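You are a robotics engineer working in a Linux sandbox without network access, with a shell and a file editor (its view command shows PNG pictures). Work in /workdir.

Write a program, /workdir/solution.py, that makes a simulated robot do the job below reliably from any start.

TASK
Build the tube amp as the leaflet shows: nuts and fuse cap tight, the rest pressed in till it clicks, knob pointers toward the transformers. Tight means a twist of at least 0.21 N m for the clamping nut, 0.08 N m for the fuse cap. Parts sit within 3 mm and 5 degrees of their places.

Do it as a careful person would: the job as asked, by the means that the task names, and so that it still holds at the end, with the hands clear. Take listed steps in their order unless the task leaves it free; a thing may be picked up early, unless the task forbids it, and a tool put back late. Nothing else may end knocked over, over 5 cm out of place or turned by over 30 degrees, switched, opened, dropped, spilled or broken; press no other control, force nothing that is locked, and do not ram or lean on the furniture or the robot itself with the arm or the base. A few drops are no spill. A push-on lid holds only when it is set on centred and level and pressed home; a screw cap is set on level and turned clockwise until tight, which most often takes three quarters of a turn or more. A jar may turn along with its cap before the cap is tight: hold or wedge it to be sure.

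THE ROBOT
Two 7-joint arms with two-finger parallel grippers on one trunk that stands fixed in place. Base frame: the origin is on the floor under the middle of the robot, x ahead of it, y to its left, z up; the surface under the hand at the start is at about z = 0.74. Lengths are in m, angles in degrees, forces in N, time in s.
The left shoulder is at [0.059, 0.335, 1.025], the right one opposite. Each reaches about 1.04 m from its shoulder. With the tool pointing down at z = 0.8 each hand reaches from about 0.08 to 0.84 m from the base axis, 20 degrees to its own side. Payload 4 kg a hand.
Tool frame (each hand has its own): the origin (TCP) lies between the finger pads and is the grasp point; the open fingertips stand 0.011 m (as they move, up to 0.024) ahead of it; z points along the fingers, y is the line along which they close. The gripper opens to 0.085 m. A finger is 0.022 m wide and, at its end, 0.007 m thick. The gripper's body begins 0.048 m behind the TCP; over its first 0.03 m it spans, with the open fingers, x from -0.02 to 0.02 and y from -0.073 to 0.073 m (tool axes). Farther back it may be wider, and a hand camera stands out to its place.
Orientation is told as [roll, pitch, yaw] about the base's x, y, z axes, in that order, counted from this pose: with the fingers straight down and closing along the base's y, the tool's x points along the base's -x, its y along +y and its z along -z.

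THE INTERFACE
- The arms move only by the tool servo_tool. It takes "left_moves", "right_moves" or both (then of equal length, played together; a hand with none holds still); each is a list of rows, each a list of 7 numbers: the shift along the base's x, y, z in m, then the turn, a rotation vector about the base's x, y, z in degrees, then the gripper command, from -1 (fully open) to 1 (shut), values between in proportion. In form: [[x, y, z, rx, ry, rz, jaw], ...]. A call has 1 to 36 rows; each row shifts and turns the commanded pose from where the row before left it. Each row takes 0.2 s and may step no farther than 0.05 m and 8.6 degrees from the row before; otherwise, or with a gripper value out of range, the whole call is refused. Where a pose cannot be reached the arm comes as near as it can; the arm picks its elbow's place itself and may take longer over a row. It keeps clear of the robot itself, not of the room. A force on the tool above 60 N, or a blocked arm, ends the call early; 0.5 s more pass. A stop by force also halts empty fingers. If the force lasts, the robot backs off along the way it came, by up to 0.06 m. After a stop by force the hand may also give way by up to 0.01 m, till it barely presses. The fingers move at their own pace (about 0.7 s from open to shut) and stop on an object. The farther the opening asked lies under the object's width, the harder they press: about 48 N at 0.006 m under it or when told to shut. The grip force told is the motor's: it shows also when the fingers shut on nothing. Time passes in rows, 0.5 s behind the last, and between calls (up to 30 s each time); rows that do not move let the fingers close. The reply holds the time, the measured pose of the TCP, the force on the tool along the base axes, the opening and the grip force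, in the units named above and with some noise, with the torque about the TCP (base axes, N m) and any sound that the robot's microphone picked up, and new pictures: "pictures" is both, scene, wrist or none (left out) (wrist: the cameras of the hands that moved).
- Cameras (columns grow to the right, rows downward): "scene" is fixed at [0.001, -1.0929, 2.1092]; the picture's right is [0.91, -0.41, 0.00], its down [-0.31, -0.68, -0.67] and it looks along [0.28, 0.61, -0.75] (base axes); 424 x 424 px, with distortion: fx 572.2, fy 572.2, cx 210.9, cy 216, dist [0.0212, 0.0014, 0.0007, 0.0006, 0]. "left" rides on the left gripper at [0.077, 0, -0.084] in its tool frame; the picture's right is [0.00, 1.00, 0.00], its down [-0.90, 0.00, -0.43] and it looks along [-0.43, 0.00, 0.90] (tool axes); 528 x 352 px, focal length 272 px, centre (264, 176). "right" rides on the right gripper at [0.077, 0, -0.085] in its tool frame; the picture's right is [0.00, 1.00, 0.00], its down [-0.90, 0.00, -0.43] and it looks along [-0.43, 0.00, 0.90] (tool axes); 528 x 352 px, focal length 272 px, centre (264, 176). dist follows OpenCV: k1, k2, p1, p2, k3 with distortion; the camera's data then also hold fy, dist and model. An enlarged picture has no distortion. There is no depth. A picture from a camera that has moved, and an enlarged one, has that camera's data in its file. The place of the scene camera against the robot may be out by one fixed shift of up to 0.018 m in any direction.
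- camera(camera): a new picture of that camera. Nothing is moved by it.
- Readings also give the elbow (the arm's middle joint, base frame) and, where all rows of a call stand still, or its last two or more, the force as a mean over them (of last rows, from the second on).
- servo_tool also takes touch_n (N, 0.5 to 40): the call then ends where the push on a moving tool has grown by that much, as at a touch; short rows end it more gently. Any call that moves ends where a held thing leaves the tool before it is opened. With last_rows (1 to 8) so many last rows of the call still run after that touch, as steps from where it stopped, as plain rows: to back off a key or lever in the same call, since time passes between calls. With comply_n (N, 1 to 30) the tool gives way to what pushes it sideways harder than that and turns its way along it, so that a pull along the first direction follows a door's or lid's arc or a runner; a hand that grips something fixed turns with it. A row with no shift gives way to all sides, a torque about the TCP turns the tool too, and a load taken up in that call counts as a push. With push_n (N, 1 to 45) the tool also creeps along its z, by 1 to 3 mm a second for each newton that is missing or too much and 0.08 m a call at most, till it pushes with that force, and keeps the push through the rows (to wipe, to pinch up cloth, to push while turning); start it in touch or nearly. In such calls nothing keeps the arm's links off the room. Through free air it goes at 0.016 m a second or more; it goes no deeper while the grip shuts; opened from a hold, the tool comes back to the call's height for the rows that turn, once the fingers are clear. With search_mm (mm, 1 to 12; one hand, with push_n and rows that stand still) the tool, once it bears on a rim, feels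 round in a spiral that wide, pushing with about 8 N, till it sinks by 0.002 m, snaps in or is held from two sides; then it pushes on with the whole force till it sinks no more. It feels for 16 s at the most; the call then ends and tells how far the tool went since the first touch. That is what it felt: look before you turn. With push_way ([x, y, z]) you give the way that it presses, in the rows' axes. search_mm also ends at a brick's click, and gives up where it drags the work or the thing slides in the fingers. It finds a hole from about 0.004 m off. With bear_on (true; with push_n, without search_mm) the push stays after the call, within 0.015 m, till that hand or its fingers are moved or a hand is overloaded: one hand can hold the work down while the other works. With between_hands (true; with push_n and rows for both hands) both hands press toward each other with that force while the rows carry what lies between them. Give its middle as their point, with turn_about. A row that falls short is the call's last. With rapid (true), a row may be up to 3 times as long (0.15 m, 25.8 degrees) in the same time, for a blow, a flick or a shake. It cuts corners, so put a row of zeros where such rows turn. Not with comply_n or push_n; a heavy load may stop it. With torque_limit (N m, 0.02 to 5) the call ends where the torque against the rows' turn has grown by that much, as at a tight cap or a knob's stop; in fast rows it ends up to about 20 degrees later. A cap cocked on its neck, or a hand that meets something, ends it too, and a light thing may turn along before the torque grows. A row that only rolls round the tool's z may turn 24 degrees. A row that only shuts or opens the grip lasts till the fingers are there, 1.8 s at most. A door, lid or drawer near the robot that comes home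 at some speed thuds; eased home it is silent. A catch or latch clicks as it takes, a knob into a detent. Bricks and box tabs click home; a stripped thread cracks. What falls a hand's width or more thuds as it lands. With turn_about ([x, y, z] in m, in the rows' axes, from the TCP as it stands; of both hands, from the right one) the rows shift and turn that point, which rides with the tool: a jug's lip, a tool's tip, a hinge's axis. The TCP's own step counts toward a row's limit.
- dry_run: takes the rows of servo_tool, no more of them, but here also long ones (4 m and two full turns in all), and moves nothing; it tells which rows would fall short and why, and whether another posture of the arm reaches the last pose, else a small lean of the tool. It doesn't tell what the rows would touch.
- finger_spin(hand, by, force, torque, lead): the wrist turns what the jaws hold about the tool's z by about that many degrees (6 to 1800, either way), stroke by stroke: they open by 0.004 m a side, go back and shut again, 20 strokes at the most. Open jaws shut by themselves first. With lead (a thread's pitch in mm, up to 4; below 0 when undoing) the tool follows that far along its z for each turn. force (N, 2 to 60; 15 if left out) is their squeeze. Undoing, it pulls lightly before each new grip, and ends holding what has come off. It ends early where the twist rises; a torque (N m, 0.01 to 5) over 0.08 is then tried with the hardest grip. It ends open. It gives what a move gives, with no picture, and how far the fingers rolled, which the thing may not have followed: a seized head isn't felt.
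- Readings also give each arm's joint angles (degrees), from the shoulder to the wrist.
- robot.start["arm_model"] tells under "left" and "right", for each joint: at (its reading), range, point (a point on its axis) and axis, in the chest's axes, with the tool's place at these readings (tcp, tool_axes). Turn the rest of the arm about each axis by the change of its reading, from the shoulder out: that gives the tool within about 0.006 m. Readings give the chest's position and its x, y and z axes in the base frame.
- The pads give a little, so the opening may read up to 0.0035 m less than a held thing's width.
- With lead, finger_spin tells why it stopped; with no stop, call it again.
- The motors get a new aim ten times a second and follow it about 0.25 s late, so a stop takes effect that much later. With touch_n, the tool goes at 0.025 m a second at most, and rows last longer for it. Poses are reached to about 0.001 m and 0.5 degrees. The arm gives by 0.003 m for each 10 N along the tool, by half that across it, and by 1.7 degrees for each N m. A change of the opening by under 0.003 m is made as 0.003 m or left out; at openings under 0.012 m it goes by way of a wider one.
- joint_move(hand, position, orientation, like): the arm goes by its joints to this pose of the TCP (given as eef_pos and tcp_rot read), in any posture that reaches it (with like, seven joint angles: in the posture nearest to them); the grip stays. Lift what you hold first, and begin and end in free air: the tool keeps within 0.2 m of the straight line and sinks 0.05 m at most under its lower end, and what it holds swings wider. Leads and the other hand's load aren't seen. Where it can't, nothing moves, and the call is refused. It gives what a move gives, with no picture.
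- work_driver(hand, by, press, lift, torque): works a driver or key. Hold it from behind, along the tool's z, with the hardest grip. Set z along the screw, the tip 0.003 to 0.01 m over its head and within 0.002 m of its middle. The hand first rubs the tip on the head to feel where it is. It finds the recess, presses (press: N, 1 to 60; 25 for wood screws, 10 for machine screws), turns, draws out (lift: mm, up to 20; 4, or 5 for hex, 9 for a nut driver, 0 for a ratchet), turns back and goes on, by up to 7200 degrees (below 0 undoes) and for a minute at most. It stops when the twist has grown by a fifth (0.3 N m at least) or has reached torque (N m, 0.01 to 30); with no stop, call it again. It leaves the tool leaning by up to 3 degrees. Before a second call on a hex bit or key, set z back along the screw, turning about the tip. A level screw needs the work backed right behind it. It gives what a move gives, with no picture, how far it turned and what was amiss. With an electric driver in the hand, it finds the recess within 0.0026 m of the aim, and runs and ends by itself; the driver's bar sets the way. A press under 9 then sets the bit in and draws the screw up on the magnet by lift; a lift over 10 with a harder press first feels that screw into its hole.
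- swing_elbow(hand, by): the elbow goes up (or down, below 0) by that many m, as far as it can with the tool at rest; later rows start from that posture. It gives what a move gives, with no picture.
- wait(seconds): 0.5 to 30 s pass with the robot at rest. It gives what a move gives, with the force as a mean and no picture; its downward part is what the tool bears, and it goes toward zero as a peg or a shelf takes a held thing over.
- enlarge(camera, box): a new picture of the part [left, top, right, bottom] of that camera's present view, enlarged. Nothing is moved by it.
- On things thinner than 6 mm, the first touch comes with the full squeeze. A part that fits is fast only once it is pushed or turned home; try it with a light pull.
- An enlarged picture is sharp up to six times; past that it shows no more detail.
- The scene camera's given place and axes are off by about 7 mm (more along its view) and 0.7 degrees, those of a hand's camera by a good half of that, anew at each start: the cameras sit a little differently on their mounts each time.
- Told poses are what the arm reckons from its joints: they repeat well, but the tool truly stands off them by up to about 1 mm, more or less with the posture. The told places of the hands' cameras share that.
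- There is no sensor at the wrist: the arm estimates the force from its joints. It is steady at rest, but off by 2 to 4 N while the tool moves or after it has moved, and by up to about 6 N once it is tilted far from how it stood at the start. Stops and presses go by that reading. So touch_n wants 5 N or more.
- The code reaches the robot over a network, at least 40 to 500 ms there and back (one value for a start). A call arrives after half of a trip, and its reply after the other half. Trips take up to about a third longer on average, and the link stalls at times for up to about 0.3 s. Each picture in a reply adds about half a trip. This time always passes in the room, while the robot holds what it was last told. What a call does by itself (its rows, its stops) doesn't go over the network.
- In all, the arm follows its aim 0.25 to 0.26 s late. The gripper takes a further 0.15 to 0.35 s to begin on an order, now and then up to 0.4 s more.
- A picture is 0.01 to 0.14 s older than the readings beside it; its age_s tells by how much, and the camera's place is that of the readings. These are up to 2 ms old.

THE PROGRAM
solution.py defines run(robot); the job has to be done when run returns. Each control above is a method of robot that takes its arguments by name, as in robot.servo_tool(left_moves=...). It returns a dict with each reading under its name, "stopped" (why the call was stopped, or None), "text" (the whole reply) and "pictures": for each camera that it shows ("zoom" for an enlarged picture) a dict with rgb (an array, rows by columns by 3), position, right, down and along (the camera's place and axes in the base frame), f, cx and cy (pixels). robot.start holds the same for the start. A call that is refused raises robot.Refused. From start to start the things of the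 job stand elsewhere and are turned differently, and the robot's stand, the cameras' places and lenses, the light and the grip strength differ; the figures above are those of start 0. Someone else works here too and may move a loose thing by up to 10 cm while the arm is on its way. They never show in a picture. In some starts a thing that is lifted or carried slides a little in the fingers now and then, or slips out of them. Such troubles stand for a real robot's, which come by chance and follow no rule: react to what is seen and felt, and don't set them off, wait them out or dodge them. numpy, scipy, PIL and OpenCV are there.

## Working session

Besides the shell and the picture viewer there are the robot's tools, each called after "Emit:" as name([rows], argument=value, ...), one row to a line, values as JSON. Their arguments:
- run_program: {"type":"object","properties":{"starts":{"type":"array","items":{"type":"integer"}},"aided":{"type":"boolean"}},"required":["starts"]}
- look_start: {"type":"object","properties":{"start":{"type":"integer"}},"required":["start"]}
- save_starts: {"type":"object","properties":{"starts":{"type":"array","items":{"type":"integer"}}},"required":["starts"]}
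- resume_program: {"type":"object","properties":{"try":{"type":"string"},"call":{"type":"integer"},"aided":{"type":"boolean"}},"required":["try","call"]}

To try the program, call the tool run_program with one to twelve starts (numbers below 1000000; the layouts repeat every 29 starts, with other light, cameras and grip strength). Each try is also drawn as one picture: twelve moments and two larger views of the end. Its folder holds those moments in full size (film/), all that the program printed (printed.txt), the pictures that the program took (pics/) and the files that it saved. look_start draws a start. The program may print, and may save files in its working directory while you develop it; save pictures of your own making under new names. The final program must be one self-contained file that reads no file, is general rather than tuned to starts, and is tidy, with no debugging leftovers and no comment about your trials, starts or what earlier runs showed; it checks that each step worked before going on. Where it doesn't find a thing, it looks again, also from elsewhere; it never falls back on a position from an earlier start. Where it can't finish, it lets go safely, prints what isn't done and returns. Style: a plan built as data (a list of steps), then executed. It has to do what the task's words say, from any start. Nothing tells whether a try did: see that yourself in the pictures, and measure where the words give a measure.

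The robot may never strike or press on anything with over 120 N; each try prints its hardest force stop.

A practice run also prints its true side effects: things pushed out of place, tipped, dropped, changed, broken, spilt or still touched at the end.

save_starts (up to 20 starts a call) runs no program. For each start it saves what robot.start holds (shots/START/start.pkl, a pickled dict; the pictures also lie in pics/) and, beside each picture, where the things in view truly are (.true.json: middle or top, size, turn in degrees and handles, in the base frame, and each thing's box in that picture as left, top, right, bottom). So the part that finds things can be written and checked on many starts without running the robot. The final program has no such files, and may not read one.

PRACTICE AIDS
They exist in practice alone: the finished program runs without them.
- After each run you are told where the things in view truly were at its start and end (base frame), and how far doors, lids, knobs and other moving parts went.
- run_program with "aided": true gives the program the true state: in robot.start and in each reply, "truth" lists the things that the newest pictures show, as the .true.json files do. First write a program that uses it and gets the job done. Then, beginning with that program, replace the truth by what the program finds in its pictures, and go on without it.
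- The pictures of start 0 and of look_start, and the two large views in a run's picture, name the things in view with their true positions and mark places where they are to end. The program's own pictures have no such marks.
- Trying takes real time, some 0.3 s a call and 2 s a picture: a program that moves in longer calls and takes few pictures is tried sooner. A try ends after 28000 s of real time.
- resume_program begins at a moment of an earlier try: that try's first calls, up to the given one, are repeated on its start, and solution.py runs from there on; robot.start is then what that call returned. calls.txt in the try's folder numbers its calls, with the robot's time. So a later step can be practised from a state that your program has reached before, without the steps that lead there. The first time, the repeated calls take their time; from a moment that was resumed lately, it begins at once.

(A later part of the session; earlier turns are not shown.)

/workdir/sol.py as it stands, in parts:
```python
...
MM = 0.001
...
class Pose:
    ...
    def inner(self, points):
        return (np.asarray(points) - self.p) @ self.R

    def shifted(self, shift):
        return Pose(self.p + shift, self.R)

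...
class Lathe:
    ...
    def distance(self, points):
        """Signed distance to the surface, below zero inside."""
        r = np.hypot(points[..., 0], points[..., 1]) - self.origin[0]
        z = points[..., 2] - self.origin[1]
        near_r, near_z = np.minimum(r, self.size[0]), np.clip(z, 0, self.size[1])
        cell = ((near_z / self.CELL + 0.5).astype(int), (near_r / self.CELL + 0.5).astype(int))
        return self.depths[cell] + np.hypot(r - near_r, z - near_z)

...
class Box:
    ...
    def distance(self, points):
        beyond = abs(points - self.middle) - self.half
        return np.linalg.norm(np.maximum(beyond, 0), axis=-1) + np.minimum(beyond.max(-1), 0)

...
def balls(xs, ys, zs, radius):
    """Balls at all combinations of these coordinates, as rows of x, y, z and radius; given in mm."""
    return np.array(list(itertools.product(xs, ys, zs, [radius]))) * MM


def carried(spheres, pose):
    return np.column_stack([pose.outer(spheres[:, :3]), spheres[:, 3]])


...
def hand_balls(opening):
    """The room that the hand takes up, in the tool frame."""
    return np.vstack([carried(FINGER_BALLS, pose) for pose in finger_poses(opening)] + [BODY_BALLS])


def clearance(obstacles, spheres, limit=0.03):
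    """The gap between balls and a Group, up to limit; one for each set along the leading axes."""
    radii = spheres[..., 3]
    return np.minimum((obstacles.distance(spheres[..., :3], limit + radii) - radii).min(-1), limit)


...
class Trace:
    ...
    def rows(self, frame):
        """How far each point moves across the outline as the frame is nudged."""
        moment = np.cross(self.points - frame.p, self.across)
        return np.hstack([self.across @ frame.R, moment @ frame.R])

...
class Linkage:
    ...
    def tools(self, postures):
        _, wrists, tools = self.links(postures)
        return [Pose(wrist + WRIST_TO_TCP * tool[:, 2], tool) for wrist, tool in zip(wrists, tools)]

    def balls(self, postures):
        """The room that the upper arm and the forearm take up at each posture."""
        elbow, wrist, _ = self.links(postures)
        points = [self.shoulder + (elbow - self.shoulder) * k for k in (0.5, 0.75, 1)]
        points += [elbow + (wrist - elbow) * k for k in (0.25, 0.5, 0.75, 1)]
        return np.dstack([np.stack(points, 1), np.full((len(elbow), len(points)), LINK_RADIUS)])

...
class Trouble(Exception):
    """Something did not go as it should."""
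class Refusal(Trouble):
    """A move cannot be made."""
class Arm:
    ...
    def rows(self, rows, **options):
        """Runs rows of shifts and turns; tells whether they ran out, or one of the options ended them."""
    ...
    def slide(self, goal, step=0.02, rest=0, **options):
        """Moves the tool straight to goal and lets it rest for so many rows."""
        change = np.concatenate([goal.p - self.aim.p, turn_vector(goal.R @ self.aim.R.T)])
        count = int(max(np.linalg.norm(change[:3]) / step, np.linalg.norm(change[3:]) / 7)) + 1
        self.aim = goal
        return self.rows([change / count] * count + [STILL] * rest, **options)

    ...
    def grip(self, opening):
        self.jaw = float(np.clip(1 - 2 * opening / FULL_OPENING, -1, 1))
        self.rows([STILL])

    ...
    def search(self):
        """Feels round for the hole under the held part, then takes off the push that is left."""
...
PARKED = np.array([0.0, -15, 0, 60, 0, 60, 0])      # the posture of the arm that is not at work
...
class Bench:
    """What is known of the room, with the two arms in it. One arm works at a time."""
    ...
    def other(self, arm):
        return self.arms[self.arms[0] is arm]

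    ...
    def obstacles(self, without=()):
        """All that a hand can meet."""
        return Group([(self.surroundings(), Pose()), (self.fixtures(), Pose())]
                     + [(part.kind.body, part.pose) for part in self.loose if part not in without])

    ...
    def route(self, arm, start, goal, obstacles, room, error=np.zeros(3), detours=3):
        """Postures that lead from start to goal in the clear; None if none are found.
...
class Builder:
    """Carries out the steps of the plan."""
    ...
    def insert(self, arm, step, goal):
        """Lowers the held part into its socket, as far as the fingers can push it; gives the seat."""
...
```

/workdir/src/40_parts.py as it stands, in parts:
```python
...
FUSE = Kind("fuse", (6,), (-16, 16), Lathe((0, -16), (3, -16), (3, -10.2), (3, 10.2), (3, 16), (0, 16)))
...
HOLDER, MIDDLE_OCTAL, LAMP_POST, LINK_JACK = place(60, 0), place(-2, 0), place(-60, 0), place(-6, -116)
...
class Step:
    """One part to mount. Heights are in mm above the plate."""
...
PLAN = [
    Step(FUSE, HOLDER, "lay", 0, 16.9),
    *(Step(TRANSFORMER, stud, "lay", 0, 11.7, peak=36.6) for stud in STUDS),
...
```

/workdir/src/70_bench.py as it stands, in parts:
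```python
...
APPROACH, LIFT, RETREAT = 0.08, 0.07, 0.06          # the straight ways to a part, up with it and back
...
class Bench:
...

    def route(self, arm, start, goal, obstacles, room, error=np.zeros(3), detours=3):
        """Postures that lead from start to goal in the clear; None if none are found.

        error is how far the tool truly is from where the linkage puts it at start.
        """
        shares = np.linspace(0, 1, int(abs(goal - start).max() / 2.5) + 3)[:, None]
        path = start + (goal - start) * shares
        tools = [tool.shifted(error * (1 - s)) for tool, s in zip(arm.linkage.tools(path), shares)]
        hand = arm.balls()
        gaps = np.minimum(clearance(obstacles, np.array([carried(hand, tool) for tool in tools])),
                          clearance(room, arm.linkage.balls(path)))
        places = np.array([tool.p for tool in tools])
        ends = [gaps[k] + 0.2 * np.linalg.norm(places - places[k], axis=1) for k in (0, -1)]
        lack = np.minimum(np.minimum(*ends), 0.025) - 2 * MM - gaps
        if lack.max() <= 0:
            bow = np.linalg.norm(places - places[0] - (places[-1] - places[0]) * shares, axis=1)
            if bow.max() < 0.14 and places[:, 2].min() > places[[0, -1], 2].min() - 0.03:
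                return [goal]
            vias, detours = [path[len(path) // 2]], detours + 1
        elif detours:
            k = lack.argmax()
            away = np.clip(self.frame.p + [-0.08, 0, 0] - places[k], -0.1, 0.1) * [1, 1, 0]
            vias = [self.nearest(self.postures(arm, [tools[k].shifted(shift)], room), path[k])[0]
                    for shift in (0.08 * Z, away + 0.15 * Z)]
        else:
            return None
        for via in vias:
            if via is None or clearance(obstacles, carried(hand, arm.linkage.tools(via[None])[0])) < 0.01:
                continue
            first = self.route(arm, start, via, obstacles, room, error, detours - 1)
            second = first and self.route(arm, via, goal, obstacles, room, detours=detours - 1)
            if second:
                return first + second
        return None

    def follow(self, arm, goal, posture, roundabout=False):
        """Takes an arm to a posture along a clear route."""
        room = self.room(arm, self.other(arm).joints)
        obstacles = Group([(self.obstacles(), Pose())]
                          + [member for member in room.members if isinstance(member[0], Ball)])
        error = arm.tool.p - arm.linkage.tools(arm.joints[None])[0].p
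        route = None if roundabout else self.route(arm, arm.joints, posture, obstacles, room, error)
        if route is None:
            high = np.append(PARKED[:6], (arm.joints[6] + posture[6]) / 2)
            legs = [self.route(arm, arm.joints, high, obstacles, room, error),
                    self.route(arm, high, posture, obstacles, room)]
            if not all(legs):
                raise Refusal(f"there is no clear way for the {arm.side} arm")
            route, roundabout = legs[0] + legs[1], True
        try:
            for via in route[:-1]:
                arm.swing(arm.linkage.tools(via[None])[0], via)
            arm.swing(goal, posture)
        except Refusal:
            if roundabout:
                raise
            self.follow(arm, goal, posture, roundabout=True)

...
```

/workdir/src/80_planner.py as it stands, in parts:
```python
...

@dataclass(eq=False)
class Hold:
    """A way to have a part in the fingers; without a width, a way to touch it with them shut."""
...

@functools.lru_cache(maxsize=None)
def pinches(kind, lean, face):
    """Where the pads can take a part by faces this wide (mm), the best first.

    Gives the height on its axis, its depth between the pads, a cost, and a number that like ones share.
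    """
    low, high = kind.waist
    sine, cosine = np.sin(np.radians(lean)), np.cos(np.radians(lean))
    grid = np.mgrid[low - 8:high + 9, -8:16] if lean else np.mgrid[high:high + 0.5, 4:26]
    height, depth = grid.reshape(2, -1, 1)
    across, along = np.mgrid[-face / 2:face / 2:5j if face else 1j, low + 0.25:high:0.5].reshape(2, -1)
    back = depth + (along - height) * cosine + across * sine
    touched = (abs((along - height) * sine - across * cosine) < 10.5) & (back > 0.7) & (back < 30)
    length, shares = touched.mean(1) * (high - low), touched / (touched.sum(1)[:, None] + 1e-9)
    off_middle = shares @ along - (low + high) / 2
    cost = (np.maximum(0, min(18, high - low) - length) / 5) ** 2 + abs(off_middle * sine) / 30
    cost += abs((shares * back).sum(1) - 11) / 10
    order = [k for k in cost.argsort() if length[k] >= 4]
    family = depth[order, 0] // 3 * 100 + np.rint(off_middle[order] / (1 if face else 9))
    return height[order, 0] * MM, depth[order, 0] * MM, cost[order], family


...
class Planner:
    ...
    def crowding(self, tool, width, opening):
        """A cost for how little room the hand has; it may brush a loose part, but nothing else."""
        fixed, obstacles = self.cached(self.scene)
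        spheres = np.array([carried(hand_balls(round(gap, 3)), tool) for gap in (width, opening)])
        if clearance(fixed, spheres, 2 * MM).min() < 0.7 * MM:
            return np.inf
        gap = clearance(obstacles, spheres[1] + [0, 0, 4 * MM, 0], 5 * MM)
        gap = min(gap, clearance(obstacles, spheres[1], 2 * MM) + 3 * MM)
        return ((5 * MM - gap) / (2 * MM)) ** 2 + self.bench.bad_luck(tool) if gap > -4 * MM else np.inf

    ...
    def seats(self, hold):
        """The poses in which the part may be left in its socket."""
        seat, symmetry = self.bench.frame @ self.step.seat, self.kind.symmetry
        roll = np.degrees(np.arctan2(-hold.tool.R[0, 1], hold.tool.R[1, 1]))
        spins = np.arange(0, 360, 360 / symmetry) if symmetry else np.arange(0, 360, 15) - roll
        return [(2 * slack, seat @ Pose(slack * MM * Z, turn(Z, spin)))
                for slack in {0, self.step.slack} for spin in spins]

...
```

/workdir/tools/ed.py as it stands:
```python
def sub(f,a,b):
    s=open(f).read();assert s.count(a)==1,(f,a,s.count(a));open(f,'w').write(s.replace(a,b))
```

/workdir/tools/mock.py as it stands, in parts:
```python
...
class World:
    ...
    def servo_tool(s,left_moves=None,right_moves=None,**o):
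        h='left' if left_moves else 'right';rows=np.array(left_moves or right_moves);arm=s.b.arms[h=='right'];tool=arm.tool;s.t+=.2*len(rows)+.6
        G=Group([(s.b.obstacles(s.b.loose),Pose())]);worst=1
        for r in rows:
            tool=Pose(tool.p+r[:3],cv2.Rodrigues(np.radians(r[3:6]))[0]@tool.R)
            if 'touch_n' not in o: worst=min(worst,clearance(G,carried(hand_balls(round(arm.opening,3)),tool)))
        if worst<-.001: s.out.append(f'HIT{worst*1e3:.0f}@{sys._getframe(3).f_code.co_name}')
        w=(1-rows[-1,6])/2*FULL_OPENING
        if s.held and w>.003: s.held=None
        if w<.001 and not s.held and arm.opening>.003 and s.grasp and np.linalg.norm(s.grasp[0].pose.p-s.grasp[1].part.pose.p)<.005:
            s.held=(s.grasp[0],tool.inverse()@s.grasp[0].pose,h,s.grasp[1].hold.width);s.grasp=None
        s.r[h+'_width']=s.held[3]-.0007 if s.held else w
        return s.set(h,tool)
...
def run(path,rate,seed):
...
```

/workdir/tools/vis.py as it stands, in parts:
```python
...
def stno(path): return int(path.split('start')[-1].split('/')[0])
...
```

```bash
cd /workdir && cat src/30_edges.py tools/plantest.py tools/ed.py
```

```text
# ---------------------------------------------------------------- fitting outlines to pictures

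class Picture:
    """A picture from a hand camera, with the state of that hand."""

    def __init__(self, data, side, tool, opening, mount, target=None):
        self.rgb, self.side, self.tool, self.opening = data["rgb"], side, tool, opening
        self.target = target
        self.f, self.centre = data["f"], np.array([data["cx"], data["cy"]]) - 0.5
        u, _, v = np.linalg.svd(np.column_stack([data["right"], data["down"], data["along"]]))
        self.told = Pose(data["position"], u @ v)
        self.eye = self.told @ mount
        self.cover = Group([(hand_shadow(opening), tool)])

    def pixels(self, points):
        local = self.eye.inner(points)
        return local[..., :2] / np.maximum(local[..., 2:], 1e-4) * self.f + self.centre

    def shows(self, points, border=3):
        at = self.pixels(points)
        inside = ((at > border) & (at < PICTURE - 1 - border)).all(1)
        return inside & ~self.cover.hides(points, self.eye.p)

    def mask(self):
        cells = np.moveaxis(np.mgrid[:PICTURE[0] // 8 + 2, :PICTURE[1] // 8 + 2], 0, -1) * 8 - 4
        rays = np.dstack([(cells - self.centre) / self.f, np.ones(cells.shape[:2])])
        return self.shows(self.eye.outer(0.3 * rays.reshape(-1, 3))).reshape(cells.shape[:2])

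    def unmasked(self, points):
        """As shows(), but coarser, and quick for any number of points."""
        at = np.clip(self.pixels(points) / 8 + 1, 0, np.array(self.mask.shape) - 1).astype(int)
        return self.mask[at[..., 0], at[..., 1]]

    def colours(self, points, blur):
        """The colours where a grid of points appears, blurred by so many pixels."""
        image = self.rgb.astype(np.float32)
        if blur > 0.5:
            image = cv2.GaussianBlur(image, (0, 0), blur)
        at = self.pixels(points).astype(np.float32).reshape(len(points), -1, 2)
        colours = cv2.remap(image, at, None, cv2.INTER_LINEAR, borderMode=cv2.BORDER_REPLICATE)
        return colours.reshape(points.shape)


class Trace:
    """The edges that a picture shows on both sides of an expected outline."""
    SAMPLES = 21

    def __init__(self, picture, points, tangents, reach):
        across = np.cross(unit(points - picture.eye.p), tangents)
        usable = (np.linalg.norm(across, axis=1) > 0.3) & picture.shows(points)
        self.points, self.across = points[usable], unit(across[usable])
        self.offsets = self.strengths = np.zeros((0, self.SAMPLES - 4))
        self.pixel = 0.0
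        if not usable.any():
            return
        self.pixel = np.median(picture.eye.inner(self.points)[:, 2]) / picture.f
        step = max(reach / (self.SAMPLES // 2 - 2), 0.5 * self.pixel)
        offsets = (np.arange(self.SAMPLES) - self.SAMPLES // 2) * step
        along = np.array([-1, 0, 1]) * max(0.6 * MM, self.pixel)
        grid = (self.points[:, None, None] + self.across[:, None, None] * offsets[:, None, None]
                + tangents[usable][:, None, None] * along[:, None])
        colours = picture.colours(grid, max(0.6 * step, 0.12 * MM) / self.pixel).mean(2)
        rise = np.linalg.norm(colours[:, 2:] - colours[:, :-2], axis=2)
        before, here, after = rise[:, :-2], rise[:, 1:-1], rise[:, 2:]
        peak = (here > before) & (here >= after)
        fraction = (after - before) / np.maximum(2 * (2 * here - before - after), 1e-6)
        self.offsets = offsets[2:-2] + step * fraction * peak
        contrast = here / (colours[:, 2:-2].mean(2) + 40) * max(1, 0.8 * self.pixel / step)
        self.strengths = peak * contrast ** 2 / (contrast ** 2 + 0.1 * contrast + 0.008)

    def rows(self, frame):
        """How far each point moves across the outline as the frame is nudged."""
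        moment = np.cross(self.points - frame.p, self.across)
        return np.hstack([self.across @ frame.R, moment @ frame.R])

    def support(self, within=0.4 * MM):
        """For each point, how clear an edge lies on it."""
        width = max(within, 0.7 * self.pixel)
        return (self.strengths * np.exp(-0.5 * (self.offsets / width) ** 2)).max(1)


def trace_solid(picture, solid, pose, reach, around=None):
    """Traces the visible outline of a solid; around holds whatever else may hide it."""
    eye = pose.inner(picture.eye.p)
    points, tangents = solid.outline(eye, np.clip(solid.reach / 14, 1.0 * MM, 3 * MM))
    seen = ~solid.hides(points, eye)
    points, tangents = pose.outer(points[seen]), tangents[seen] @ pose.R.T
    if around is not None:
        seen = ~around.hides(points, picture.eye.p)
        points, tangents = points[seen], tangents[seen]
    return Trace(picture, points, tangents, reach)


def best_guess(rows, offsets, strengths, spreads, reach):
    """A random search for the change that lays the outline on the most edges."""
    grid = np.linspace(-1.25, 1.25, 41) * reach
    width = reach / 8
    table = (strengths[..., None] * np.exp(-0.5 * ((offsets[..., None] - grid) / width) ** 2)).max(1)
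    random = np.random.default_rng(0)
    effect = np.abs(rows).max(0) + 1e-9
    mean, shape = np.zeros(len(spreads)), np.diag(np.minimum(spreads, 0.5 * reach / effect))
    for _ in range(5):
        guesses = mean + random.standard_normal((240, len(shape))) @ shape
        cells = np.clip(np.rint((guesses @ rows.T - grid[0]) / (grid[1] - grid[0])), 0, 40)
        scores = table[np.arange(len(rows)), cells.astype(int)].sum(1)
        scores -= 0.004 * len(rows) * ((guesses / spreads) ** 2).sum(1)
        best = guesses[np.argsort(-scores)[:16]]
        mean = best[:6].mean(0)
        shape = (best - mean) / 3.5
    return mean


def settle(rows, offsets, strengths, spreads, drift, widths, change):
    """Least squares that draws each point to the edges near it.

    drift is how far the unknowns already stand from their expected values, spreads how far they may.
    Returns their change and its covariance.
    """
    for width in widths:
        misses = offsets - (rows @ change)[:, None]
        pulls = strengths * np.exp(-0.5 * (misses / width) ** 2)
        total = pulls.sum(1) + 1e-9
        targets = (pulls * offsets).sum(1) / total
        weights = total / (total + 0.25) / (2 * width) ** 2
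        normal = (rows.T * weights) @ rows + np.diag(spreads ** -2.0)
        change = np.linalg.solve(normal, rows.T @ (weights * targets) - drift / spreads ** 2)
    return change, np.linalg.inv(normal)


@dataclass
class Fit:
    pose: Pose
    support: float
    points: int
    doubt: np.ndarray


def fit_solid(solid, pose, pictures, spreads, reach=4 * MM, around=None, wobble=0.25 * MM):
    """Refines a solid's pose in several pictures.

    spreads tells how far it may be off along (mm) and about (degrees) its own axes;
    wobble is the error in each picture's own place.
    """
    spreads = np.array(spreads, float) * np.repeat([MM, np.radians(1)], 3)
    spreads = np.concatenate([spreads, np.full(2 * len(pictures), wobble)])
    drift = np.zeros(len(spreads))
    for stage, span in enumerate(np.maximum([reach, reach / 2, reach / 4, 0], 1.2 * MM)):
        traces = [trace_solid(picture, solid, pose, span, around) for picture in pictures]
        own = np.repeat(np.eye(len(pictures)), [len(t.points) for t in traces], axis=0)
        if len(own) < 12:
            return Fit(pose, 0.0, len(own), spreads[:6])
        sideways = np.vstack([t.across @ p.eye.R[:, :2] for t, p in zip(traces, pictures)])
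        sideways = (own[:, :, None] * sideways[:, None]).reshape(len(own), -1)
        rows = np.hstack([np.vstack([t.rows(pose) for t in traces]), sideways])
        offsets = np.vstack([t.offsets for t in traces]) - (sideways @ drift[6:])[:, None]
        strengths = np.vstack([t.strengths for t in traces])
        change = np.zeros(len(spreads))
        if stage == 0:
            change[:6] = best_guess(rows[:, :6], offsets, strengths, spreads[:6], span)
        finest = max(0.25 * MM, 0.5 * min(t.pixel for t in traces if t.pixel))
        widths = np.geomspace(max(span / 4, 1.5 * finest), max(span / 10, finest), 6)
        change, covariance = settle(rows, offsets, strengths, spreads, drift, widths, change)
        pose, drift = pose.nudged(change), drift + change
    misses = (offsets - (rows @ change)[:, None]) / (1.5 * finest)
    support = (strengths * np.exp(-0.5 * misses ** 2)).max(1).mean()
    return Fit(pose, float(support), len(rows), np.sqrt(np.diag(covariance)[:6]))
from vis import *
L=pickle.load(open('/workdir/labels.pkl','rb'));LEAF=pickle.load(open('/workdir/leaf.pkl','rb'))
class R: pass
def bench_of(path):
    r=R();r.start=pickle.load(open('/workdir/shots/0/start.pkl','rb'));b=Bench(r)
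    b.frame=CAL[path][0];b.leaflet=LEAF[path];b.loose=[Part(KEY[o['k']],o['pose']) for o in L[path]]
    for a in b.arms: a.joints=PARKED.copy()
    return b
def lean(m): return 'R' if m.hold.width==0 else 'E' if abs(m.hold.tool.R[2,1])>.5 else f"{angle(m.hold.tool.z,-Z):.0f}"
if __name__=='__main__':
  for path in CAL:
    if len(sys.argv)>1 and str(stno(path)) not in sys.argv[1].split(','): continue
    b=bench_of(path);out=[];t0=time.time()
    for step in PLAN:
        c=[p for p in b.loose if p.kind is step.kind];part=c[-int(len(sys.argv)>2)];s=step.kind.name.split()[-1][:5] if step.kind not in(SMALL_TUBE,POWER_TUBE,RECTIFIER) else step.kind.name[:5];s+=':';t1=time.time()
        for k in range(5):
            m=Planner(b,part,step).next_move()
            if m is None: s+='NONE ';break
            b.active=m.arm;m.arm.joints=m.posture
            s+=f"{'' if m.part is part else '('+m.part.kind.name+')'}{m.arm.side[0]}{lean(m)}{'F' if m.final else 'S' if m.goal.z[2]>.9 else 'L'}{m.cost:.0f} ";m.part.pose=m.goal
            if m.final: break
        if time.time()-t1>8: s+=f'[{time.time()-t1:.0f}s] '
        part.pose=b.frame@step.seat;b.loose.remove(part);b.mounted.append(part)
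        if k or m is None or m.cost>13 or '[' in s: out.append(s)
    print(stno(path),f'{time.time()-t0:.0f}s',''.join(out),flush=True)
def sub(f,a,b):
    s=open(f).read();assert s.count(a)==1,(f,a,s.count(a));open(f,'w').write(s.replace(a,b))
```

```bash
cd /workdir && grep -n "APPROACH\|RETREAT" src_015/*.py | head -20; cd tools; python3 - <<'E'
from ed import sub
sub('mock.py',"""        if worst<-.001: s.out.append(f'HIT{worst*1e3:.0f}@{sys._getframe(3).f_code.co_name}')""","""        if worst<-.001:
            sp=carried(hand_balls(round(arm.opening,3)),wt);d=[(sh.distance(po.inner(sp[:,:3]))-sp[:,3]) for sh,po in G.members];k=np.argmin([x.min() for x in d])
            s.out.append(f'HIT{worst*1e3:.0f}@{sys._getframe(3).f_code.co_name}:{(s.b.frame.inner(G.middles[k])*1e3).round()}ball{(hand_balls(round(arm.opening,3))[d[k].argmin()]*1e3).round()}')""")
sub('mock.py',"""            if 'touch_n' not in o: worst=min(worst,clearance(G,carried(hand_balls(round(arm.opening,3)),tool)))""","""            c=clearance(G,carried(hand_balls(round(arm.opening,3)),tool))
            if c<worst: worst,wt=c,tool""")
E
export OMP_NUM_THREADS=1 OPENBLAS_NUM_THREADS=1; (python3 mock.py 1,2 & python3 mock.py 6,8; wait)
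```

```text
src_015/80_planner.py:3:APPROACH, LIFT = 0.08, 0.07     # the straight ways to a grasp and up from it
src_015/80_planner.py:124:        tools = [backed(tool, APPROACH), tool, tool.shifted(LIFT * Z)]
src_015/90_job.py:29:        bench.travel(arm, [backed(part.pose @ hold.tool, APPROACH)], move.posture)
src_015/90_job.py:35:            arm.slide(backed(grasp, APPROACH))
src_015/90_job.py:42:            arm.slide(backed(grasp, APPROACH))
1 11s t1370 n469 p179 7:capacitor l30F8 HIT-4@approach:[ -54. -112.    6.]ball[ -42.    0. -100.   28.] HIT-13@pick:[ -0.  -0. -23.]ball[ -42.    0. -100.   28.] HIT-12@pick:[ -0.  -0. -23.]ball[ -42.    0. -100.   28.] [1s] | 17:tube l60S14 HIT-4@let_go:[  50. -105.   13.]ball[ -42.    0. -100.   28.] r0F1 [2s] | 18:tube l60F10 HIT-3@let_go:[-4. 66. 43.]ball[ -7.  32. -24.   8.] [0s]
2 19s t1307 n473 p181 14:shield r90L15 r30F6 HIT-6@approach:[  50. -105.   13.]ball[ -42.    0. -100.   28.] HIT-15@pick:[ -0.   0. -24.]ball[ -42.    0. -100.   28.] HIT-15@pick:[ -0.   0. -24.]ball[ -42.    0. -100.   28.] [7s]
6 84s t1568 n540 p208 0:fuse l15F13 [52s] | 5:nut l90L21 l60S14 r0F4 [7s] | 6:capacitor r60F9 {it does not click.} r15F3 {it does not click.} r15F3 {it does not click.} r15F3 [1s] | 7:capacitor r45F7 HIT-7@pick:[  50. -105.   34.]ball[ -42.    0. -100.   28.] [0s] | 14:shield rEL18 r45F7 HIT-1@approach:[  -6. -116.   20.]ball[ 79.   0. -99.  25.] HIT-8@pick:[  -6. -116.   20.]ball[ 79.   0. -99.  25.] [6s] | 18:tube l110L16 {there is no clear way for the left} {there is no clear way for the left} {there is no clear way for the left} {there is no clear way for the left} {there is no clear way for the left} {there is no clear way for the left} {there is no clear way for the left} {there is no clear way for the left} {there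 is no clear way for the left} {there is no clear way for the left} FAILED [3s]
8 10s t1488 n477 p179 6:capacitor r45F8 HIT-29@approach:[ 100. -730.   20.]ball[  60.   30. -153.   28.] HIT-18@pick:[ 100. -730.   20.]ball[  60.   30. -153.   28.] [0s]
```

```bash
cd /workdir/tools; cat > /tmp/dbg1.py <<'E'
import sys;sys.path.insert(0,'/workdir/tools')
from mock import *
import mock
of=Bench.follow
def follow(self,arm,goal,posture,roundabout=False):
    try: return of(self,arm,goal,posture,roundabout)
    except Refusal:
        room=self.room(arm,self.other(arm).joints);ob=self.obstacles();hand=arm.balls()
        print('q',arm.joints.round(),posture.round(),self.frame.inner(arm.tool.p),self.frame.inner(goal.p))
        high=np.append(PARKED[:6],(arm.joints[6]+posture[6])/2)
        for a,b in((arm.joints,posture),(arm.joints,high),(high,posture)):
            path=a+(b-a)*np.linspace(0,1,20)[:,None];T=arm.linkage.tools(path)
            print((clearance(ob,np.array([carried(hand,t) for t in T]))*1e3).round(),(clearance(room,arm.linkage.balls(path))*1e3).round(),bool(self.route(arm,a,b,ob,room)))
            print(np.array([self.frame.inner(t.p)*1e3 for t in T[::3]]).round().tolist())
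        sys.exit()
Bench.follow=follow
run([p for p in CAL if stno(p)==6][0],0,6)
E
export OMP_NUM_THREADS=1 OPENBLAS_NUM_THREADS=1; python3 /tmp/dbg1.py
```

```text
q [  -6.   69.  -21.   32.    1.   60. -100.] [ -4.  42. -15.  88. -10.  60. -62.] [0.23144266 0.2676909  0.04331796] [-0.10353729  0.22437588  0.053831  ]
[15.  8.  2.  0. 14. 21. 30. 30. 30. 30. 30. 30. 30. 30. 30. 30. 30. 30.
 30. 30.] [30. 30. 30. 30. 30. 30. 30. 30. 30. 30. 30. 30. 30. 30. 30. 30. 30. 30.
 30. 30.] False
[[231.0, 268.0, 43.0], [188.0, 249.0, 44.0], [141.0, 235.0, 44.0], [89.0, 226.0, 45.0], [35.0, 221.0, 47.0], [-23.0, 221.0, 49.0], [-83.0, 223.0, 52.0]]
[15. 18. 24. 30. 30. 30. 30. 30. 30. 30. 30. 30. 30. 30. 30. 30. 30. 30.
 30. 30.] [30. 30. 30. 30. 30. 30. 30. 30. 30. 30. 30. 30. 30. 30. 30. 30. 30. 30.
 30. 30.] False
[[231.0, 268.0, 43.0], [233.0, 275.0, 187.0], [207.0, 284.0, 328.0], [157.0, 296.0, 459.0], [84.0, 312.0, 576.0], [-8.0, 331.0, 675.0], [-116.0, 355.0, 752.0]]
[30. 30. 30. 30. 30. 30. 30. 30. 30. 30. 30. 30. 30. 30. 30. 30. 30. 30.
 30. 30.] [30. 30. 30. 30. 30. 30. 30. 30. 30. 30. 30. 30. 30. 30. 30. 30. 30. 30.
 30. 30.] True
[[-154.0, 364.0, 772.0], [-71.0, 337.0, 660.0], [-18.0, 313.0, 538.0], [6.0, 290.0, 412.0], [1.0, 270.0, 290.0], [-29.0, 250.0, 178.0], [-82.0, 231.0, 82.0]]
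```

```bash
cd /workdir/tools; python3 - <<'E'
from ed import sub
f='../src/70_bench.py'
sub(f,'''    def route(self, arm, start, goal, obstacles, room, error=np.zeros(3), detours=3):
        """Postures that lead from start to goal in the clear; None if none are found.
''','''    def route(self, arm, obstacles, room, margin, start, goal, error=np.zeros(3), detours=3):
        """Postures that lead from start to goal, clear by that margin; None if none are found.
''')
sub(f,"np.minimum(np.minimum(*ends), 0.025)","np.minimum(np.minimum(*ends), margin)")
sub(f,"for shift in (0.08 * Z, away + 0.15 * Z)]","for shift in (0.08 * Z, away + 0.15 * Z, away + 0.04 * Z)]")
sub(f,'''            first = self.route(arm, start, via, obstacles, room, error, detours - 1)
            second = first and self.route(arm, via, goal, obstacles, room, detours=detours - 1)
            if second:
                return first + second
''','''            there = self.route(arm, obstacles, room, margin, start, via, error, detours - 1)
            onward = there and self.route(arm, obstacles, room, margin, via, goal, detours=detours - 1)
            if onward:
                return there + onward
''')
sub(f,'''        route = None if roundabout else self.route(arm, arm.joints, posture, obstacles, room, error)
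        if route is None:
            high = np.append(PARKED[:6], (arm.joints[6] + posture[6]) / 2)
            legs = [self.route(arm, arm.joints, high, obstacles, room, error),
                    self.route(arm, high, posture, obstacles, room)]
            if not all(legs):
                raise Refusal(f"there is no clear way for the {arm.side} arm")
            route, roundabout = legs[0] + legs[1], True
''','''        high = np.append(PARKED[:6], (arm.joints[6] + posture[6]) / 2)
        for margin in (0.025, 0.01):
            find = functools.partial(self.route, arm, obstacles, room, margin)
            route = None if roundabout else find(arm.joints, posture, error)
            if not route and (up := find(arm.joints, high, error)) and (down := find(high, posture)):
                route, roundabout = up + down, True
            if route:
                break
        else:
            raise Refusal(f"there is no clear way for the {arm.side} arm")
''')
f='../src/80_planner.py'
sub(f,'''@dataclass(eq=False)
class Hold:''','''@functools.lru_cache(maxsize=None)
def hand_trail(opening):
    """The room that the hand needs on its straight way in or out, with some to spare at the far end."""
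    spheres = hand_balls(opening)
    bulk = spheres[spheres[:, 3] > 7 * MM]
    return np.vstack([bulk - [0, 0, APPROACH * k / 5, 0] for k in range(1, 5)]
                     + [spheres + [0, 0, -APPROACH, 8 * MM]])


@dataclass(eq=False)
class Hold:''')
sub(f,'''        if clearance(fixed, spheres, 2 * MM).min() < 0.7 * MM:
            return np.inf
''','''        if (clearance(fixed, spheres, 2 * MM).min() < 0.7 * MM
                or clearance(obstacles, carried(hand_trail(round(opening, 3)), tool), 2 * MM) < 1.5 * MM):
            return np.inf
''')
E
cd ..; python3 build.py; cd tools; export OMP_NUM_THREADS=1 OPENBLAS_NUM_THREADS=1; (python3 mock.py 0,1,2,3,4,5,6,7,8,9,10,11,12,13,14 > /tmp/m1.txt 2>&1 & python3 mock.py 15,16,17,18,19,20,21,22,23,24,25,26,27,28 > /tmp/m2.txt 2>&1; wait); cat /tmp/m1.txt /tmp/m2.txt
```

```text
0 23s t1345 n496 p191 
1 11s t1326 n444 p173 
2 19s t1303 n466 p179 
3 24s t1241 n460 p182 
4 11s t1515 n470 p177 
5 18s t1176 n439 p175 
6 84s t1611 n550 p214 0:fuse l15F13 [52s] | 5:nut l90L21 l60S14 r0F4 [7s] | 6:capacitor r60F9 {it does not click.} r15F3 {it does not click.} r15F3 {it does not click.} r15F3 [1s]
7 43s t1320 n477 p187 
8 20s t1514 n491 p183 
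9 17s t1357 n488 p185 
10 51s t1475 n523 p196 16:tube rRL26 HIT-2@roll:[60.  0. 23.]ball[ 79.   0. -99.  25.] HIT-2@roll:[60.  0. 23.]ball[ 79.   0. -99.  25.] r90L19 l45F6 [32s]
11 25s t1406 n486 p189 
12 46s t1295 n485 p185 5:nut l90L22 l60S13 l0F2 [27s]
13 25s t1301 n471 p181 
14 8s t1215 n442 p171 
15 23s t1504 n478 p181 
16 22s t1221 n470 p186 
17 31s t1779 n530 p197 
18 55s t1333 n512 p195 3:cap r75L18 r60S11 r0F1 [4s] | 17:tube l90L15 l45F7 [34s]
19 23s t1279 n463 p181 missing ['ring transformer']
20 73s t1630 n547 p200 4:nut r90L21 r60S14 r0F2 [6s] | 12:tube lRL23 l90L18 l45F7 [14s] | 16:tube (rectifier tube)l75L22 l110L18 r45F6 [33s]
21 27s t1468 n481 p183 
22 38s t1600 n540 p197 10:knob r90L20 r45S13 r0F2 [6s]
23 28s t1225 n436 p175 missing ['clamping nut']
24 37s t1184 n460 p179 9:link r90L24 r35F12 [23s]
25 10s t1264 n440 p169 
26 32s t1596 n506 p189 
27 11s t1266 n448 p175 
28 30s t1657 n544 p201 11:knob r110L18 r60S14 r0F1 [3s]
```

```bash
cd /workdir/tools; export OMP_NUM_THREADS=1 OPENBLAS_NUM_THREADS=1; (timeout 560 python3 mock.py 0,1,2,4,5,8,9,11,13,14 0.12 1 > /tmp/m1.txt 2>&1 & timeout 560 python3 mock.py 15,16,17,19,21,23,25,26,27,28 0.12 1 > /tmp/m2.txt 2>&1; wait); cat /tmp/m1.txt /tmp/m2.txt | python3 -c "
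import sys,re
for l in sys.stdin:
    h,*p=l.rstrip().split(' | ');print(h[:24],[x for x in [h]+p if re.search('FAILED|HIT|UNREACH|Error|no clear|reach|no place',x)] if l[0].isdigit() else l)"
```

```text
0 67s t1673 n598 p220 3: []
1 26s t1829 n631 p267 4: []
2 57s t1672 n595 p249 0: ['2 57s t1672 n595 p249 0:fuse l0F2 <[-77. 266.]> {the fingers did not close on it.} FAILED [21s]']
4 14s t1333 n494 p194 8: []
5 44s t1490 n539 p230 0: ['5 44s t1490 n539 p230 0:fuse l0F2 <[ 57. 234.]> {the fingers did not close on it.} FAILED [5s]']
8 50s t1514 n526 p209 5: []
9 57s t1702 n598 p245 0: ['9 57s t1702 n598 p245 0:fuse l0F2 <[ 108. -104.]> {it slipped out of the fingers.} FAILED [5s]']
11 28s t1434 n533 p199 7 []
13 28s t1417 n493 p185 []
14 25s t1600 n577 p225 2 []
15 27s t1682 n604 p244 3 []
16 25s t1576 n514 p208 0 ['16 25s t1576 n514 p208 0:fuse l0F2 <[102. 118.]> {it slipped out of the fingers.} FAILED [2s]']
17 34s t1579 n551 p213 3 []
19 59s t1801 n634 p269 m ['1:transformer l0F1 <[-61. 286.]> {it slipped out of the fingers.} l0F1 <[-131.  200.]> HIT-3@pick:[-30.  -0. -54.]ball[-11.   7.  25.   0.] {the fingers did not close on it.} l0F1 <[-29. 189.]> HIT-2@pick:[-30.  -0. -54.]ball[-7.  0. 25.  0.] {the fingers did not close on it.} l0F4 [3s]']
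21 54s t1692 n623 p253 0 ['21 54s t1692 n623 p253 0:fuse l0F2 <[-19. 253.]> {the fingers did not close on it.} FAILED [12s]', '2:transformer l0F2 <[-124.  354.]> HIT-2@pick:[-30.  -0. -54.]ball[-11.   7.  25.   0.] {the fingers did not close on it.} l60F13 <[ -20. -199.]> {it slipped out of the fingers.} r60F8 [2s]']
23 35s t1397 n526 p211 m []
25 17s t1549 n552 p274 1 []
26 46s t1858 n568 p213 0 ['26 46s t1858 n568 p213 0:fuse l0F2 <[-38. 222.]> {it slipped out of the fingers.} FAILED [16s]', '1:transformer l0F2 <[-107.  255.]> HIT-3@pick:[-30.   0. -54.]ball[11. -7. 25.  0.] {the fingers did not close on it.} r60F12 [1s]']
27 22s t1390 n530 p203 3 []
28 68s t1690 n600 p227 0 ['28 68s t1690 n600 p227 0:fuse (power tube)l90L11 l0F2 <[ 48. 209.]> {the fingers did not close on it.} FAILED [19s]']
```

```bash
cd /workdir/tools; python3 - <<'E'
from ed import sub
f='../src/80_planner.py'
sub(f,"if length[k] >= 4]","if length[k] >= min(4, 0.4 * kind.widths[0])]")
sub(f,"[(2 * slack, seat @","[(7 * bool(slack), seat @")
sub('../src/40_parts.py','Step(FUSE, HOLDER, "lay", 0, 16.9)','Step(FUSE, HOLDER, "lay", 0, 16.9, slack=7)')
E
cd ..; python3 build.py; cat src/55_spotter.py; cat solution.py; grep -n -B6 -A3 -i "left the tool\|leaves the tool\|slipped" runs/015_start5/log.txt | cut -c1-220 | head -40; cd tools;  export OMP_NUM_THREADS=1 OPENBLAS_NUM_THREADS=1; (timeout 560 python3 mock.py 2,5,9 0.12 1 > /tmp/m1.txt 2>&1 & timeout 560 python3 mock.py 16,21,26,28 0.12 1 > /tmp/m2.txt 2>&1; wait); cat /tmp/m1.txt /tmp/m2.txt | cut -d'|' -f1
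```

```text
# ---------------------------------------------------------------- spotting parts in a picture

LAYERS = [(5, 2, 1, 6), (3, 2, 1, 12), (3, 1, 1, 12), (3, 2, 1, 24), (3, 1, 1, 24), (3, 1, 2, 24),
          (3, 1, 3, 24), (3, 1, 1, 24), (1, 1, 1, 32)]      # kernel, stride, dilation, fields
LABELS = KINDS + [MIDDLE_OCTAL]
TILE_PIXEL, TILE_CELL = 0.75 * MM, 8


@dataclass(eq=False)
class Sighting:
    """Something seen along a ray, with a guess at its axis."""
    label: object
    score: float
    picture: Picture
    ray: np.ndarray
    line: np.ndarray        # the axis as an outer product, which has no sign
    way: np.ndarray         # the evidence for its sign

    def miss(self, point):
        return np.linalg.norm(np.cross(point - self.picture.eye.p, self.ray))


class Spotter:
    """A small convolutional net whose kernels work in all four quarter turns.

    For each cell of a picture it tells which part has its middle there, and how its axis points.
    """

    def __init__(self):
        stream = io.BytesIO(zlib.decompress(base64.b85decode("".join(WEIGHTS.split()))))

        def take(*shape):
            scale = np.frombuffer(stream.read(4), np.float32)
            return np.frombuffer(stream.read(int(np.prod(shape))), np.int8).reshape(shape) * scale

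        self.kernels, turns, before = [], 1, 3
        for size, _, _, fields in LAYERS:
            kernel = take(size, size, turns, before, fields)
            turned = np.stack([np.rot90(np.roll(kernel, k, 2), k) for k in range(4)], 4)
            self.kernels.append((turned.reshape(-1, 4 * fields), np.tile(take(fields), 4)))
            turns, before = 4, fields
        self.head = take(4 * before, len(LABELS) + 11), take(len(LABELS) + 11)

    def maps(self, tile):
        level = np.log(tile.astype(np.float32) + 24)
        grey = level.mean(2)
        x = 2 * (grey - cv2.blur(grey, (81, 81)))[..., None] + 4 * (level - grey[..., None])
        for (size, stride, dilation, _), (kernel, bias) in zip(LAYERS, self.kernels):
            pad = dilation * (size // 2)
            padded = np.pad(x, ((pad, pad), (pad, pad), (0, 0)))
            windows = np.lib.stride_tricks.sliding_window_view(padded, (2 * pad + 1,) * 2, (0, 1))
            windows = windows[::stride, ::stride, :, ::dilation, ::dilation].transpose(0, 1, 3, 4, 2)
            y = (windows.reshape(-1, len(kernel)) @ kernel + bias).reshape(*windows.shape[:2], -1)
            x = np.maximum(y + x if y.shape == x.shape else y, 0)
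        return x @ self.head[0] + self.head[1]

    def sightings(self, picture):
        """What the picture shows at about the distance of its target."""
        eye, target = picture.eye, picture.target
        view = axes(target - eye.p, eye.R[:, 0])
        focal = np.linalg.norm(target - eye.p) / TILE_PIXEL
        lens = np.array([[picture.f, 0, picture.centre[0]], [0, picture.f, picture.centre[1]], Z])
        onto = lens @ eye.R.T @ view @ np.diag([1, 1, focal])
        corners = np.linalg.solve(onto, [[0, PICTURE[0]] * 2, [0, 0, PICTURE[1], PICTURE[1]], [1] * 4])
        corners = np.clip(corners[:2] / corners[2], -200, 200)
        first, size = corners.min(1), np.ptp(corners, axis=1).astype(int)
        onto = onto @ np.array([[0.5, 0, first[0] - 0.25], [0, 0.5, first[1] - 0.25], Z])
        tile = cv2.warpPerspective(picture.rgb, onto, (2 * size).tolist(), borderValue=(90, 90, 90),
                                   flags=cv2.WARP_INVERSE_MAP | cv2.INTER_LINEAR)
        maps = self.maps(cv2.resize(tile, size.tolist(), interpolation=cv2.INTER_AREA))
        heat = 0.5 + 0.5 * np.tanh(maps[..., :len(LABELS)] / 2)
        peaks = (heat > 0.2) & (heat == ndimage.maximum_filter(heat, (5, 5, 1)))
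        found = []
        for row, column, k in np.argwhere(peaks):
            offset, way, line = np.split(maps[row, column, len(LABELS):], [2, 5])
            ray = unit(view @ [*(first + TILE_CELL * (offset + [column, row])), focal])
            if picture.shows(eye.p[None] + ray, 6)[0]:
                own = axes(ray, view[:, 0])
                line = own @ line[[[0, 1, 2], [1, 3, 4], [2, 4, 5]],] @ own.T
                found.append(Sighting(LABELS[k], heat[row, column, k], picture, ray, line, own @ way))
        return found


def meeting_point(sightings, level):
    """Where the rays come closest; a single ray ends at the given height."""
    normal, known = np.outer(Z, Z) * 1e-3, Z * level * 1e-3
    for sighting in sightings:
        across = np.eye(3) - np.outer(sighting.ray, sighting.ray)
        normal, known = normal + across, known + across @ sighting.picture.eye.p
    return np.linalg.solve(normal, known)


def common_axis(sightings):
    axis = np.linalg.eigh(sum(s.line * s.score for s in sightings))[1][:, -1]
    return axis if sum(s.way * s.score for s in sightings) @ axis > 0 else -axis


def gather(sightings, level):
    """Splits sightings of one kind into those of the same thing; yields them with its place."""
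    while sightings:
        options = []
        for two in itertools.combinations_with_replacement(sightings, 2):
            point = meeting_point(two, level)
            same = [s for s in sightings if s.miss(point) < 6 * MM]
            if same and -0.035 < point[2] - level < 0.13:
                worth = sum(s.score * (1 - (s.miss(point) / 0.009) ** 2) for s in same)
                options.append((worth - 3 * abs(point[2] - level), same))
        same = max(options, key=first)[1]
        yield same, meeting_point(same, level)
        sightings = [s for s in sightings if s not in same]
import sys;sys.path.insert(0,"/workdir")
import dev
def run(robot): dev.run(robot,steps=range(0,19))
155-#202 t333 joint l   -> [495.6 334.3 854.6] w13.9 F [-1. -1.  3.] q [-14  32 -19 104  14  46 -54]  
156-#203 t335 servo l n1 [0. 0. 0.] j-0.54  -> [495.6 334.4 854.7] w66.0 F [-1. -1.  3.]  
157-#205 t337 servo l n5 [  0.1  -0.  -54.8] j-0.54  -> [495.4 334.1 798.8] w66.0 F [-0. -1.  2.]  
158-#206 t339 servo l n5 [ -0.  -0. -25.] j-0.54 {'touch_n': 10} -> [496.2 334.3 774.6] w66.0 F [-2. -1. -1.]  
159-#207 t342 servo l n1 [0. 0. 0.] j1.00  -> [495.5 334.2 774.1] w52.4 F [ 0. -1. -0.]  
160-#208 t343 wait l  {'seconds': 0.5} -> [495.6 334.4 774.4] w52.4 F [ 0. -1.  0.]  
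161:#209 t346 servo l n3 [ 0.  0. 20.] j1.00  -> [498.2 333.9 801.4] w29.9 F [ 1. -1. -0.]  ['stopped in row 3 (left hand): the held thing left the tool; the commanded pose is now the measured one']
162-#210 t348 servo l n3 [-2.4  0.6 43. ] j1.00  -> [495.2 334.6 842.3] w0.0 F [-1. -0.  0.]  
163-#211 t351 joint l   -> [589.5 151.5 954.1] w0.0 F [-1. -1.  1.] q [ 11  39 -14  69  10  73 -79]  
164-#212 t352 joint l   -> [593.3 118.3 879.8] w0.0 F [-0.  1.  0.] q [ 15  45 -13  72  10  64 -83]  
--
1244-  press [-2.3  5.1 25.4] 5.0 [ -0.9   0.4 -13.7] [-0.7  0.1  0.5] False
1245-#1123 t2449 servo l n5 [ 0.9 -0.4 13.7] j1.00  -> [535.7  41.4 870.3] w36.7 F [-2. -1. -2.]  
1246-#1124 t2451 servo l n1 [0. 0. 0.] j-0.09  -> [535.8  41.3 870.5] w46.2 F [-1. -1. -1.]  
1247-#1125 t2452 wait l  {'seconds': 0.5} -> [535.7  41.3 870.4] w46.2 F [-1. -1. -1.]  
1248-#1126 t2454 servo l n6 [ 4.4 51.8 30. ] j-0.09  -> [539.9  93.7 900.3] w46.2 F [ 1. -1.  0.]  
1249-#1127 t2456 servo l n1 [0. 0. 0.] j1.00  -> [539.3  91.5 903.2] w0.0 F [ 0. -3.  6.]  
1250:#1128 t2457 joint l   -> [536.3  87.7 902.7] w0.0 F [-1.  0.  0.] q [-16  51 -24  91 -46  60 -50]  ['stopped (left hand): the held thing left the tool; the commanded pose is now the measured one']
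1251:rectifier tube: the left arm was stopped: stopped (left hand): the held thing left the tool; the commanded pose is now the measured one
1252-#1129 t2460 joint l   -> [550.4  47.7 980.3] w0.0 F [-1. -0. -2.] q [ 14  40 -13  64 -10  78 -82]  
1253-#1130 t2461 wait l  {'seconds': 0.5} -> [550.4  47.7 980.3] w0.0 F [-1. -0. -2.]  
1254-#1132 t2465 joint l   -> [524.5  18.2 984.1] w0.0 F [-2.  1.  0.] q [ 25  38 -17  65  11  78 -41]  
2 44s t1512 n519 p204 0:fuse l0F2 <[-77. 266.]> {the fingers did not close on it.} l60F19 [1s] 
5 37s t1816 n533 p215 0:fuse l0F2 <[ 57. 234.]> {the fingers did not close on it.} lEL32 l60F19 [5s] 
9 45s t1594 n612 p244 0:fuse l0F2 <[ 108. -104.]> {it slipped out of the fingers.} r90L38 <[-107.  -69.]> {it slipped out of the fingers.} rEL34 r60F19 [20s] 
16 25s t1576 n514 p208 0:fuse l0F2 <[102. 118.]> {it slipped out of the fingers.} FAILED [3s] 
21 143s t1587 n562 p215 0:fuse l0F2 <[-19. 253.]> {the fingers did not close on it.} r45F20 [5s] 
26 43s t1552 n571 p241 0:fuse l0F2 <[-38. 222.]> {it slipped out of the fingers.} r45F20 [10s] 
28 59s t1603 n619 p245 0:fuse (power tube)l90L11 l0F2 <[ 48. 209.]> {the fingers did not close on it.} l75L39 l60F19 [29s] 
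```

```bash
cd /workdir; cat > solution.py <<'E'
import sys;sys.path.insert(0,"/workdir")
import dev,sol
def run(robot):
    m=sol.Builder.mount;done=[]
    def mount(s,arm,step,goal):
        if not done:
            done.append(1);arm.slide(arm.aim.shifted(s.bench.frame.R@[-.028,0,-.06]),rest=3)
            l=arm.load;arm.load=None;arm.rows([[0,0,0,0,7,0]]*3+[sol.STILL]*2);arm.grip(.02);arm.grip(0)
            raise sol.Trouble('test drop')
        return m(s,arm,step,goal)
    sol.Builder.mount=mount
    dev.run(robot,steps=[0,1,3,6])
E
free -m; df -h /workdir | tail -1
```

```text
               total        used        free      shared  buff/cache   available
Mem:            3984         279        3739          13         178        3705
Swap:              0           0           0
/dev/vda        252G  1.8G   80G   3% /
```

Emit:
run_program(starts=[1,4])

```text
start 1: the program ran to its end; ended at 1469 s after 999 calls; force stops 0; side effects: none; picture: runs/016_start1/film.png
truly, at the start (base frame, m): ring transformer middle [0.446, 0.436, 0.765], turned -83.0 degrees; ring transformer middle [0.4, 0.116, 0.765], turned 148.0 degrees; cartridge fuse middle [0.538, 0.333, 0.768], turned -83.0 degrees; clamping nut middle [0.344, 0.45, 0.76], turned 115.0 degrees; can capacitor middle [0.564, -0.139, 0.766], turned 65.0 degrees; power tube middle [0.598, 0.465, 0.795], turned -83.0 degrees; small tube middle [0.403, 0.506, 0.75], turned 73.0 degrees; tube shield middle [0.675, 0.036, 0.766], turned -155.0 degrees; pointer knob middle [0.36, -0.095, 0.754], turned 96.0 degrees; clamping nut middle [0.328, 0.187, 0.754], turned 99.0 degrees; can capacitor middle [0.39, -0.149, 0.766], turned -39.0 degrees; power tube middle [0.707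, 0.341, 0.755], turned 167.0 degrees; small tube middle [0.49, 0.524, 0.75], turned -62.0 degrees; tube shield middle [0.679, -0.076, 0.766], turned -105.0 degrees; pointer knob middle [0.628, -0.11, 0.762], turned 160.0 degrees; rectifier tube middle [0.673, 0.429, 0.757], turned -13.0 degrees
truly, at the end (base frame, m): ring transformer middle [0.583, 0.243, 0.813], turned -127.0 degrees; ring transformer middle [0.4, 0.116, 0.765], turned 148.0 degrees; cartridge fuse middle [0.509, 0.32, 0.755], turned -119.0 degrees; clamping nut middle [0.344, 0.45, 0.76], turned 115.0 degrees; can capacitor middle [0.564, -0.139, 0.766], turned 65.0 degrees; power tube middle [0.598, 0.465, 0.795], turned -83.0 degrees; small tube middle [0.403, 0.506, 0.75], turned 73.0 degrees; tube shield middle [0.675, 0.036, 0.766], turned -155.0 degrees; pointer knob middle [0.36, -0.095, 0.754], turned 96.0 degrees; clamping nut middle [0.328, 0.187, 0.754], turned 99.0 degrees; can capacitor middle [0.596, 0.184, 0.824], turned 168.0 degrees; power tube middle [0.707, 0.341, 0.755], turned 167.0 degrees; small tube middle [0.49, 0.524, 0.75], turned -62.0 degrees; tube shield middle [0.679, -0.076, 0.766], turned -105.0 degrees; pointer knob middle [0.628, -0.11, 0.762], turned 160.0 degrees; rectifier tube middle [0.673, 0.429, 0.757], turned -13.0 degrees
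FAILED 0 fuse

start 4: the program ran to its end; ended at 1607 s after 1016 calls; force stops 0; side effects: none; picture: runs/016_start4/film.png
truly, at the start (base frame, m): ring transformer middle [0.374, 0.397, 0.765], turned 84.0 degrees; ring transformer middle [0.259, 0.244, 0.762], turned 89.0 degrees; cartridge fuse middle [0.475, 0.253, 0.768], turned -93.0 degrees; clamping nut middle [0.297, 0.368, 0.76], turned -14.0 degrees; can capacitor middle [0.286, -0.106, 0.766], turned -86.0 degrees; power tube middle [0.556, 0.373, 0.795], turned -93.0 degrees; small tube middle [0.387, 0.332, 0.762], turned 20.0 degrees; tube shield middle [0.43, -0.152, 0.766], turned -5.0 degrees; pointer knob middle [0.575, -0.277, 0.756], turned -56.0 degrees; clamping nut middle [0.265, 0.078, 0.76], turned 172.0 degrees; can capacitor middle [0.302, -0.063, 0.766], turned -111.0 degrees; power tube middle [0.55, 0.249, 0.795], turned -93.0 degrees; small tube middle [0.629, 0.389, 0.75], turned 8.0 degrees; tube shield middle [0.293, -0.165, 0.766], turned -118.0 degrees; pointer knob middle [0.5, -0.132, 0.762], turned -22.0 degrees; rectifier tube middle [0.515, 0.308, 0.77], turned 36.0 degrees
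truly, at the end (base frame, m): ring transformer middle [0.374, 0.397, 0.765], turned 84.0 degrees; ring transformer middle [0.505, 0.156, 0.813], turned -176.0 degrees; cartridge fuse middle [0.441, 0.273, 0.755], turned -28.0 degrees; clamping nut middle [0.297, 0.368, 0.76], turned -14.0 degrees; can capacitor middle [0.508, 0.096, 0.825], turned -172.0 degrees; power tube middle [0.556, 0.373, 0.795], turned -93.0 degrees; small tube middle [0.387, 0.332, 0.762], turned 20.0 degrees; tube shield middle [0.43, -0.152, 0.766], turned -5.0 degrees; pointer knob middle [0.575, -0.278, 0.756], turned -56.0 degrees; clamping nut middle [0.265, 0.078, 0.76], turned 172.0 degrees; can capacitor middle [0.302, -0.063, 0.766], turned -111.0 degrees; power tube middle [0.55, 0.249, 0.795], turned -93.0 degrees; small tube middle [0.629, 0.389, 0.75], turned 8.0 degrees; tube shield middle [0.293, -0.165, 0.766], turned -118.0 degrees; pointer knob middle [0.5, -0.133, 0.762], turned -22.0 degrees; rectifier tube middle [0.516, 0.308, 0.77], turned 19.0 degrees
FAILED 0 fuse
```

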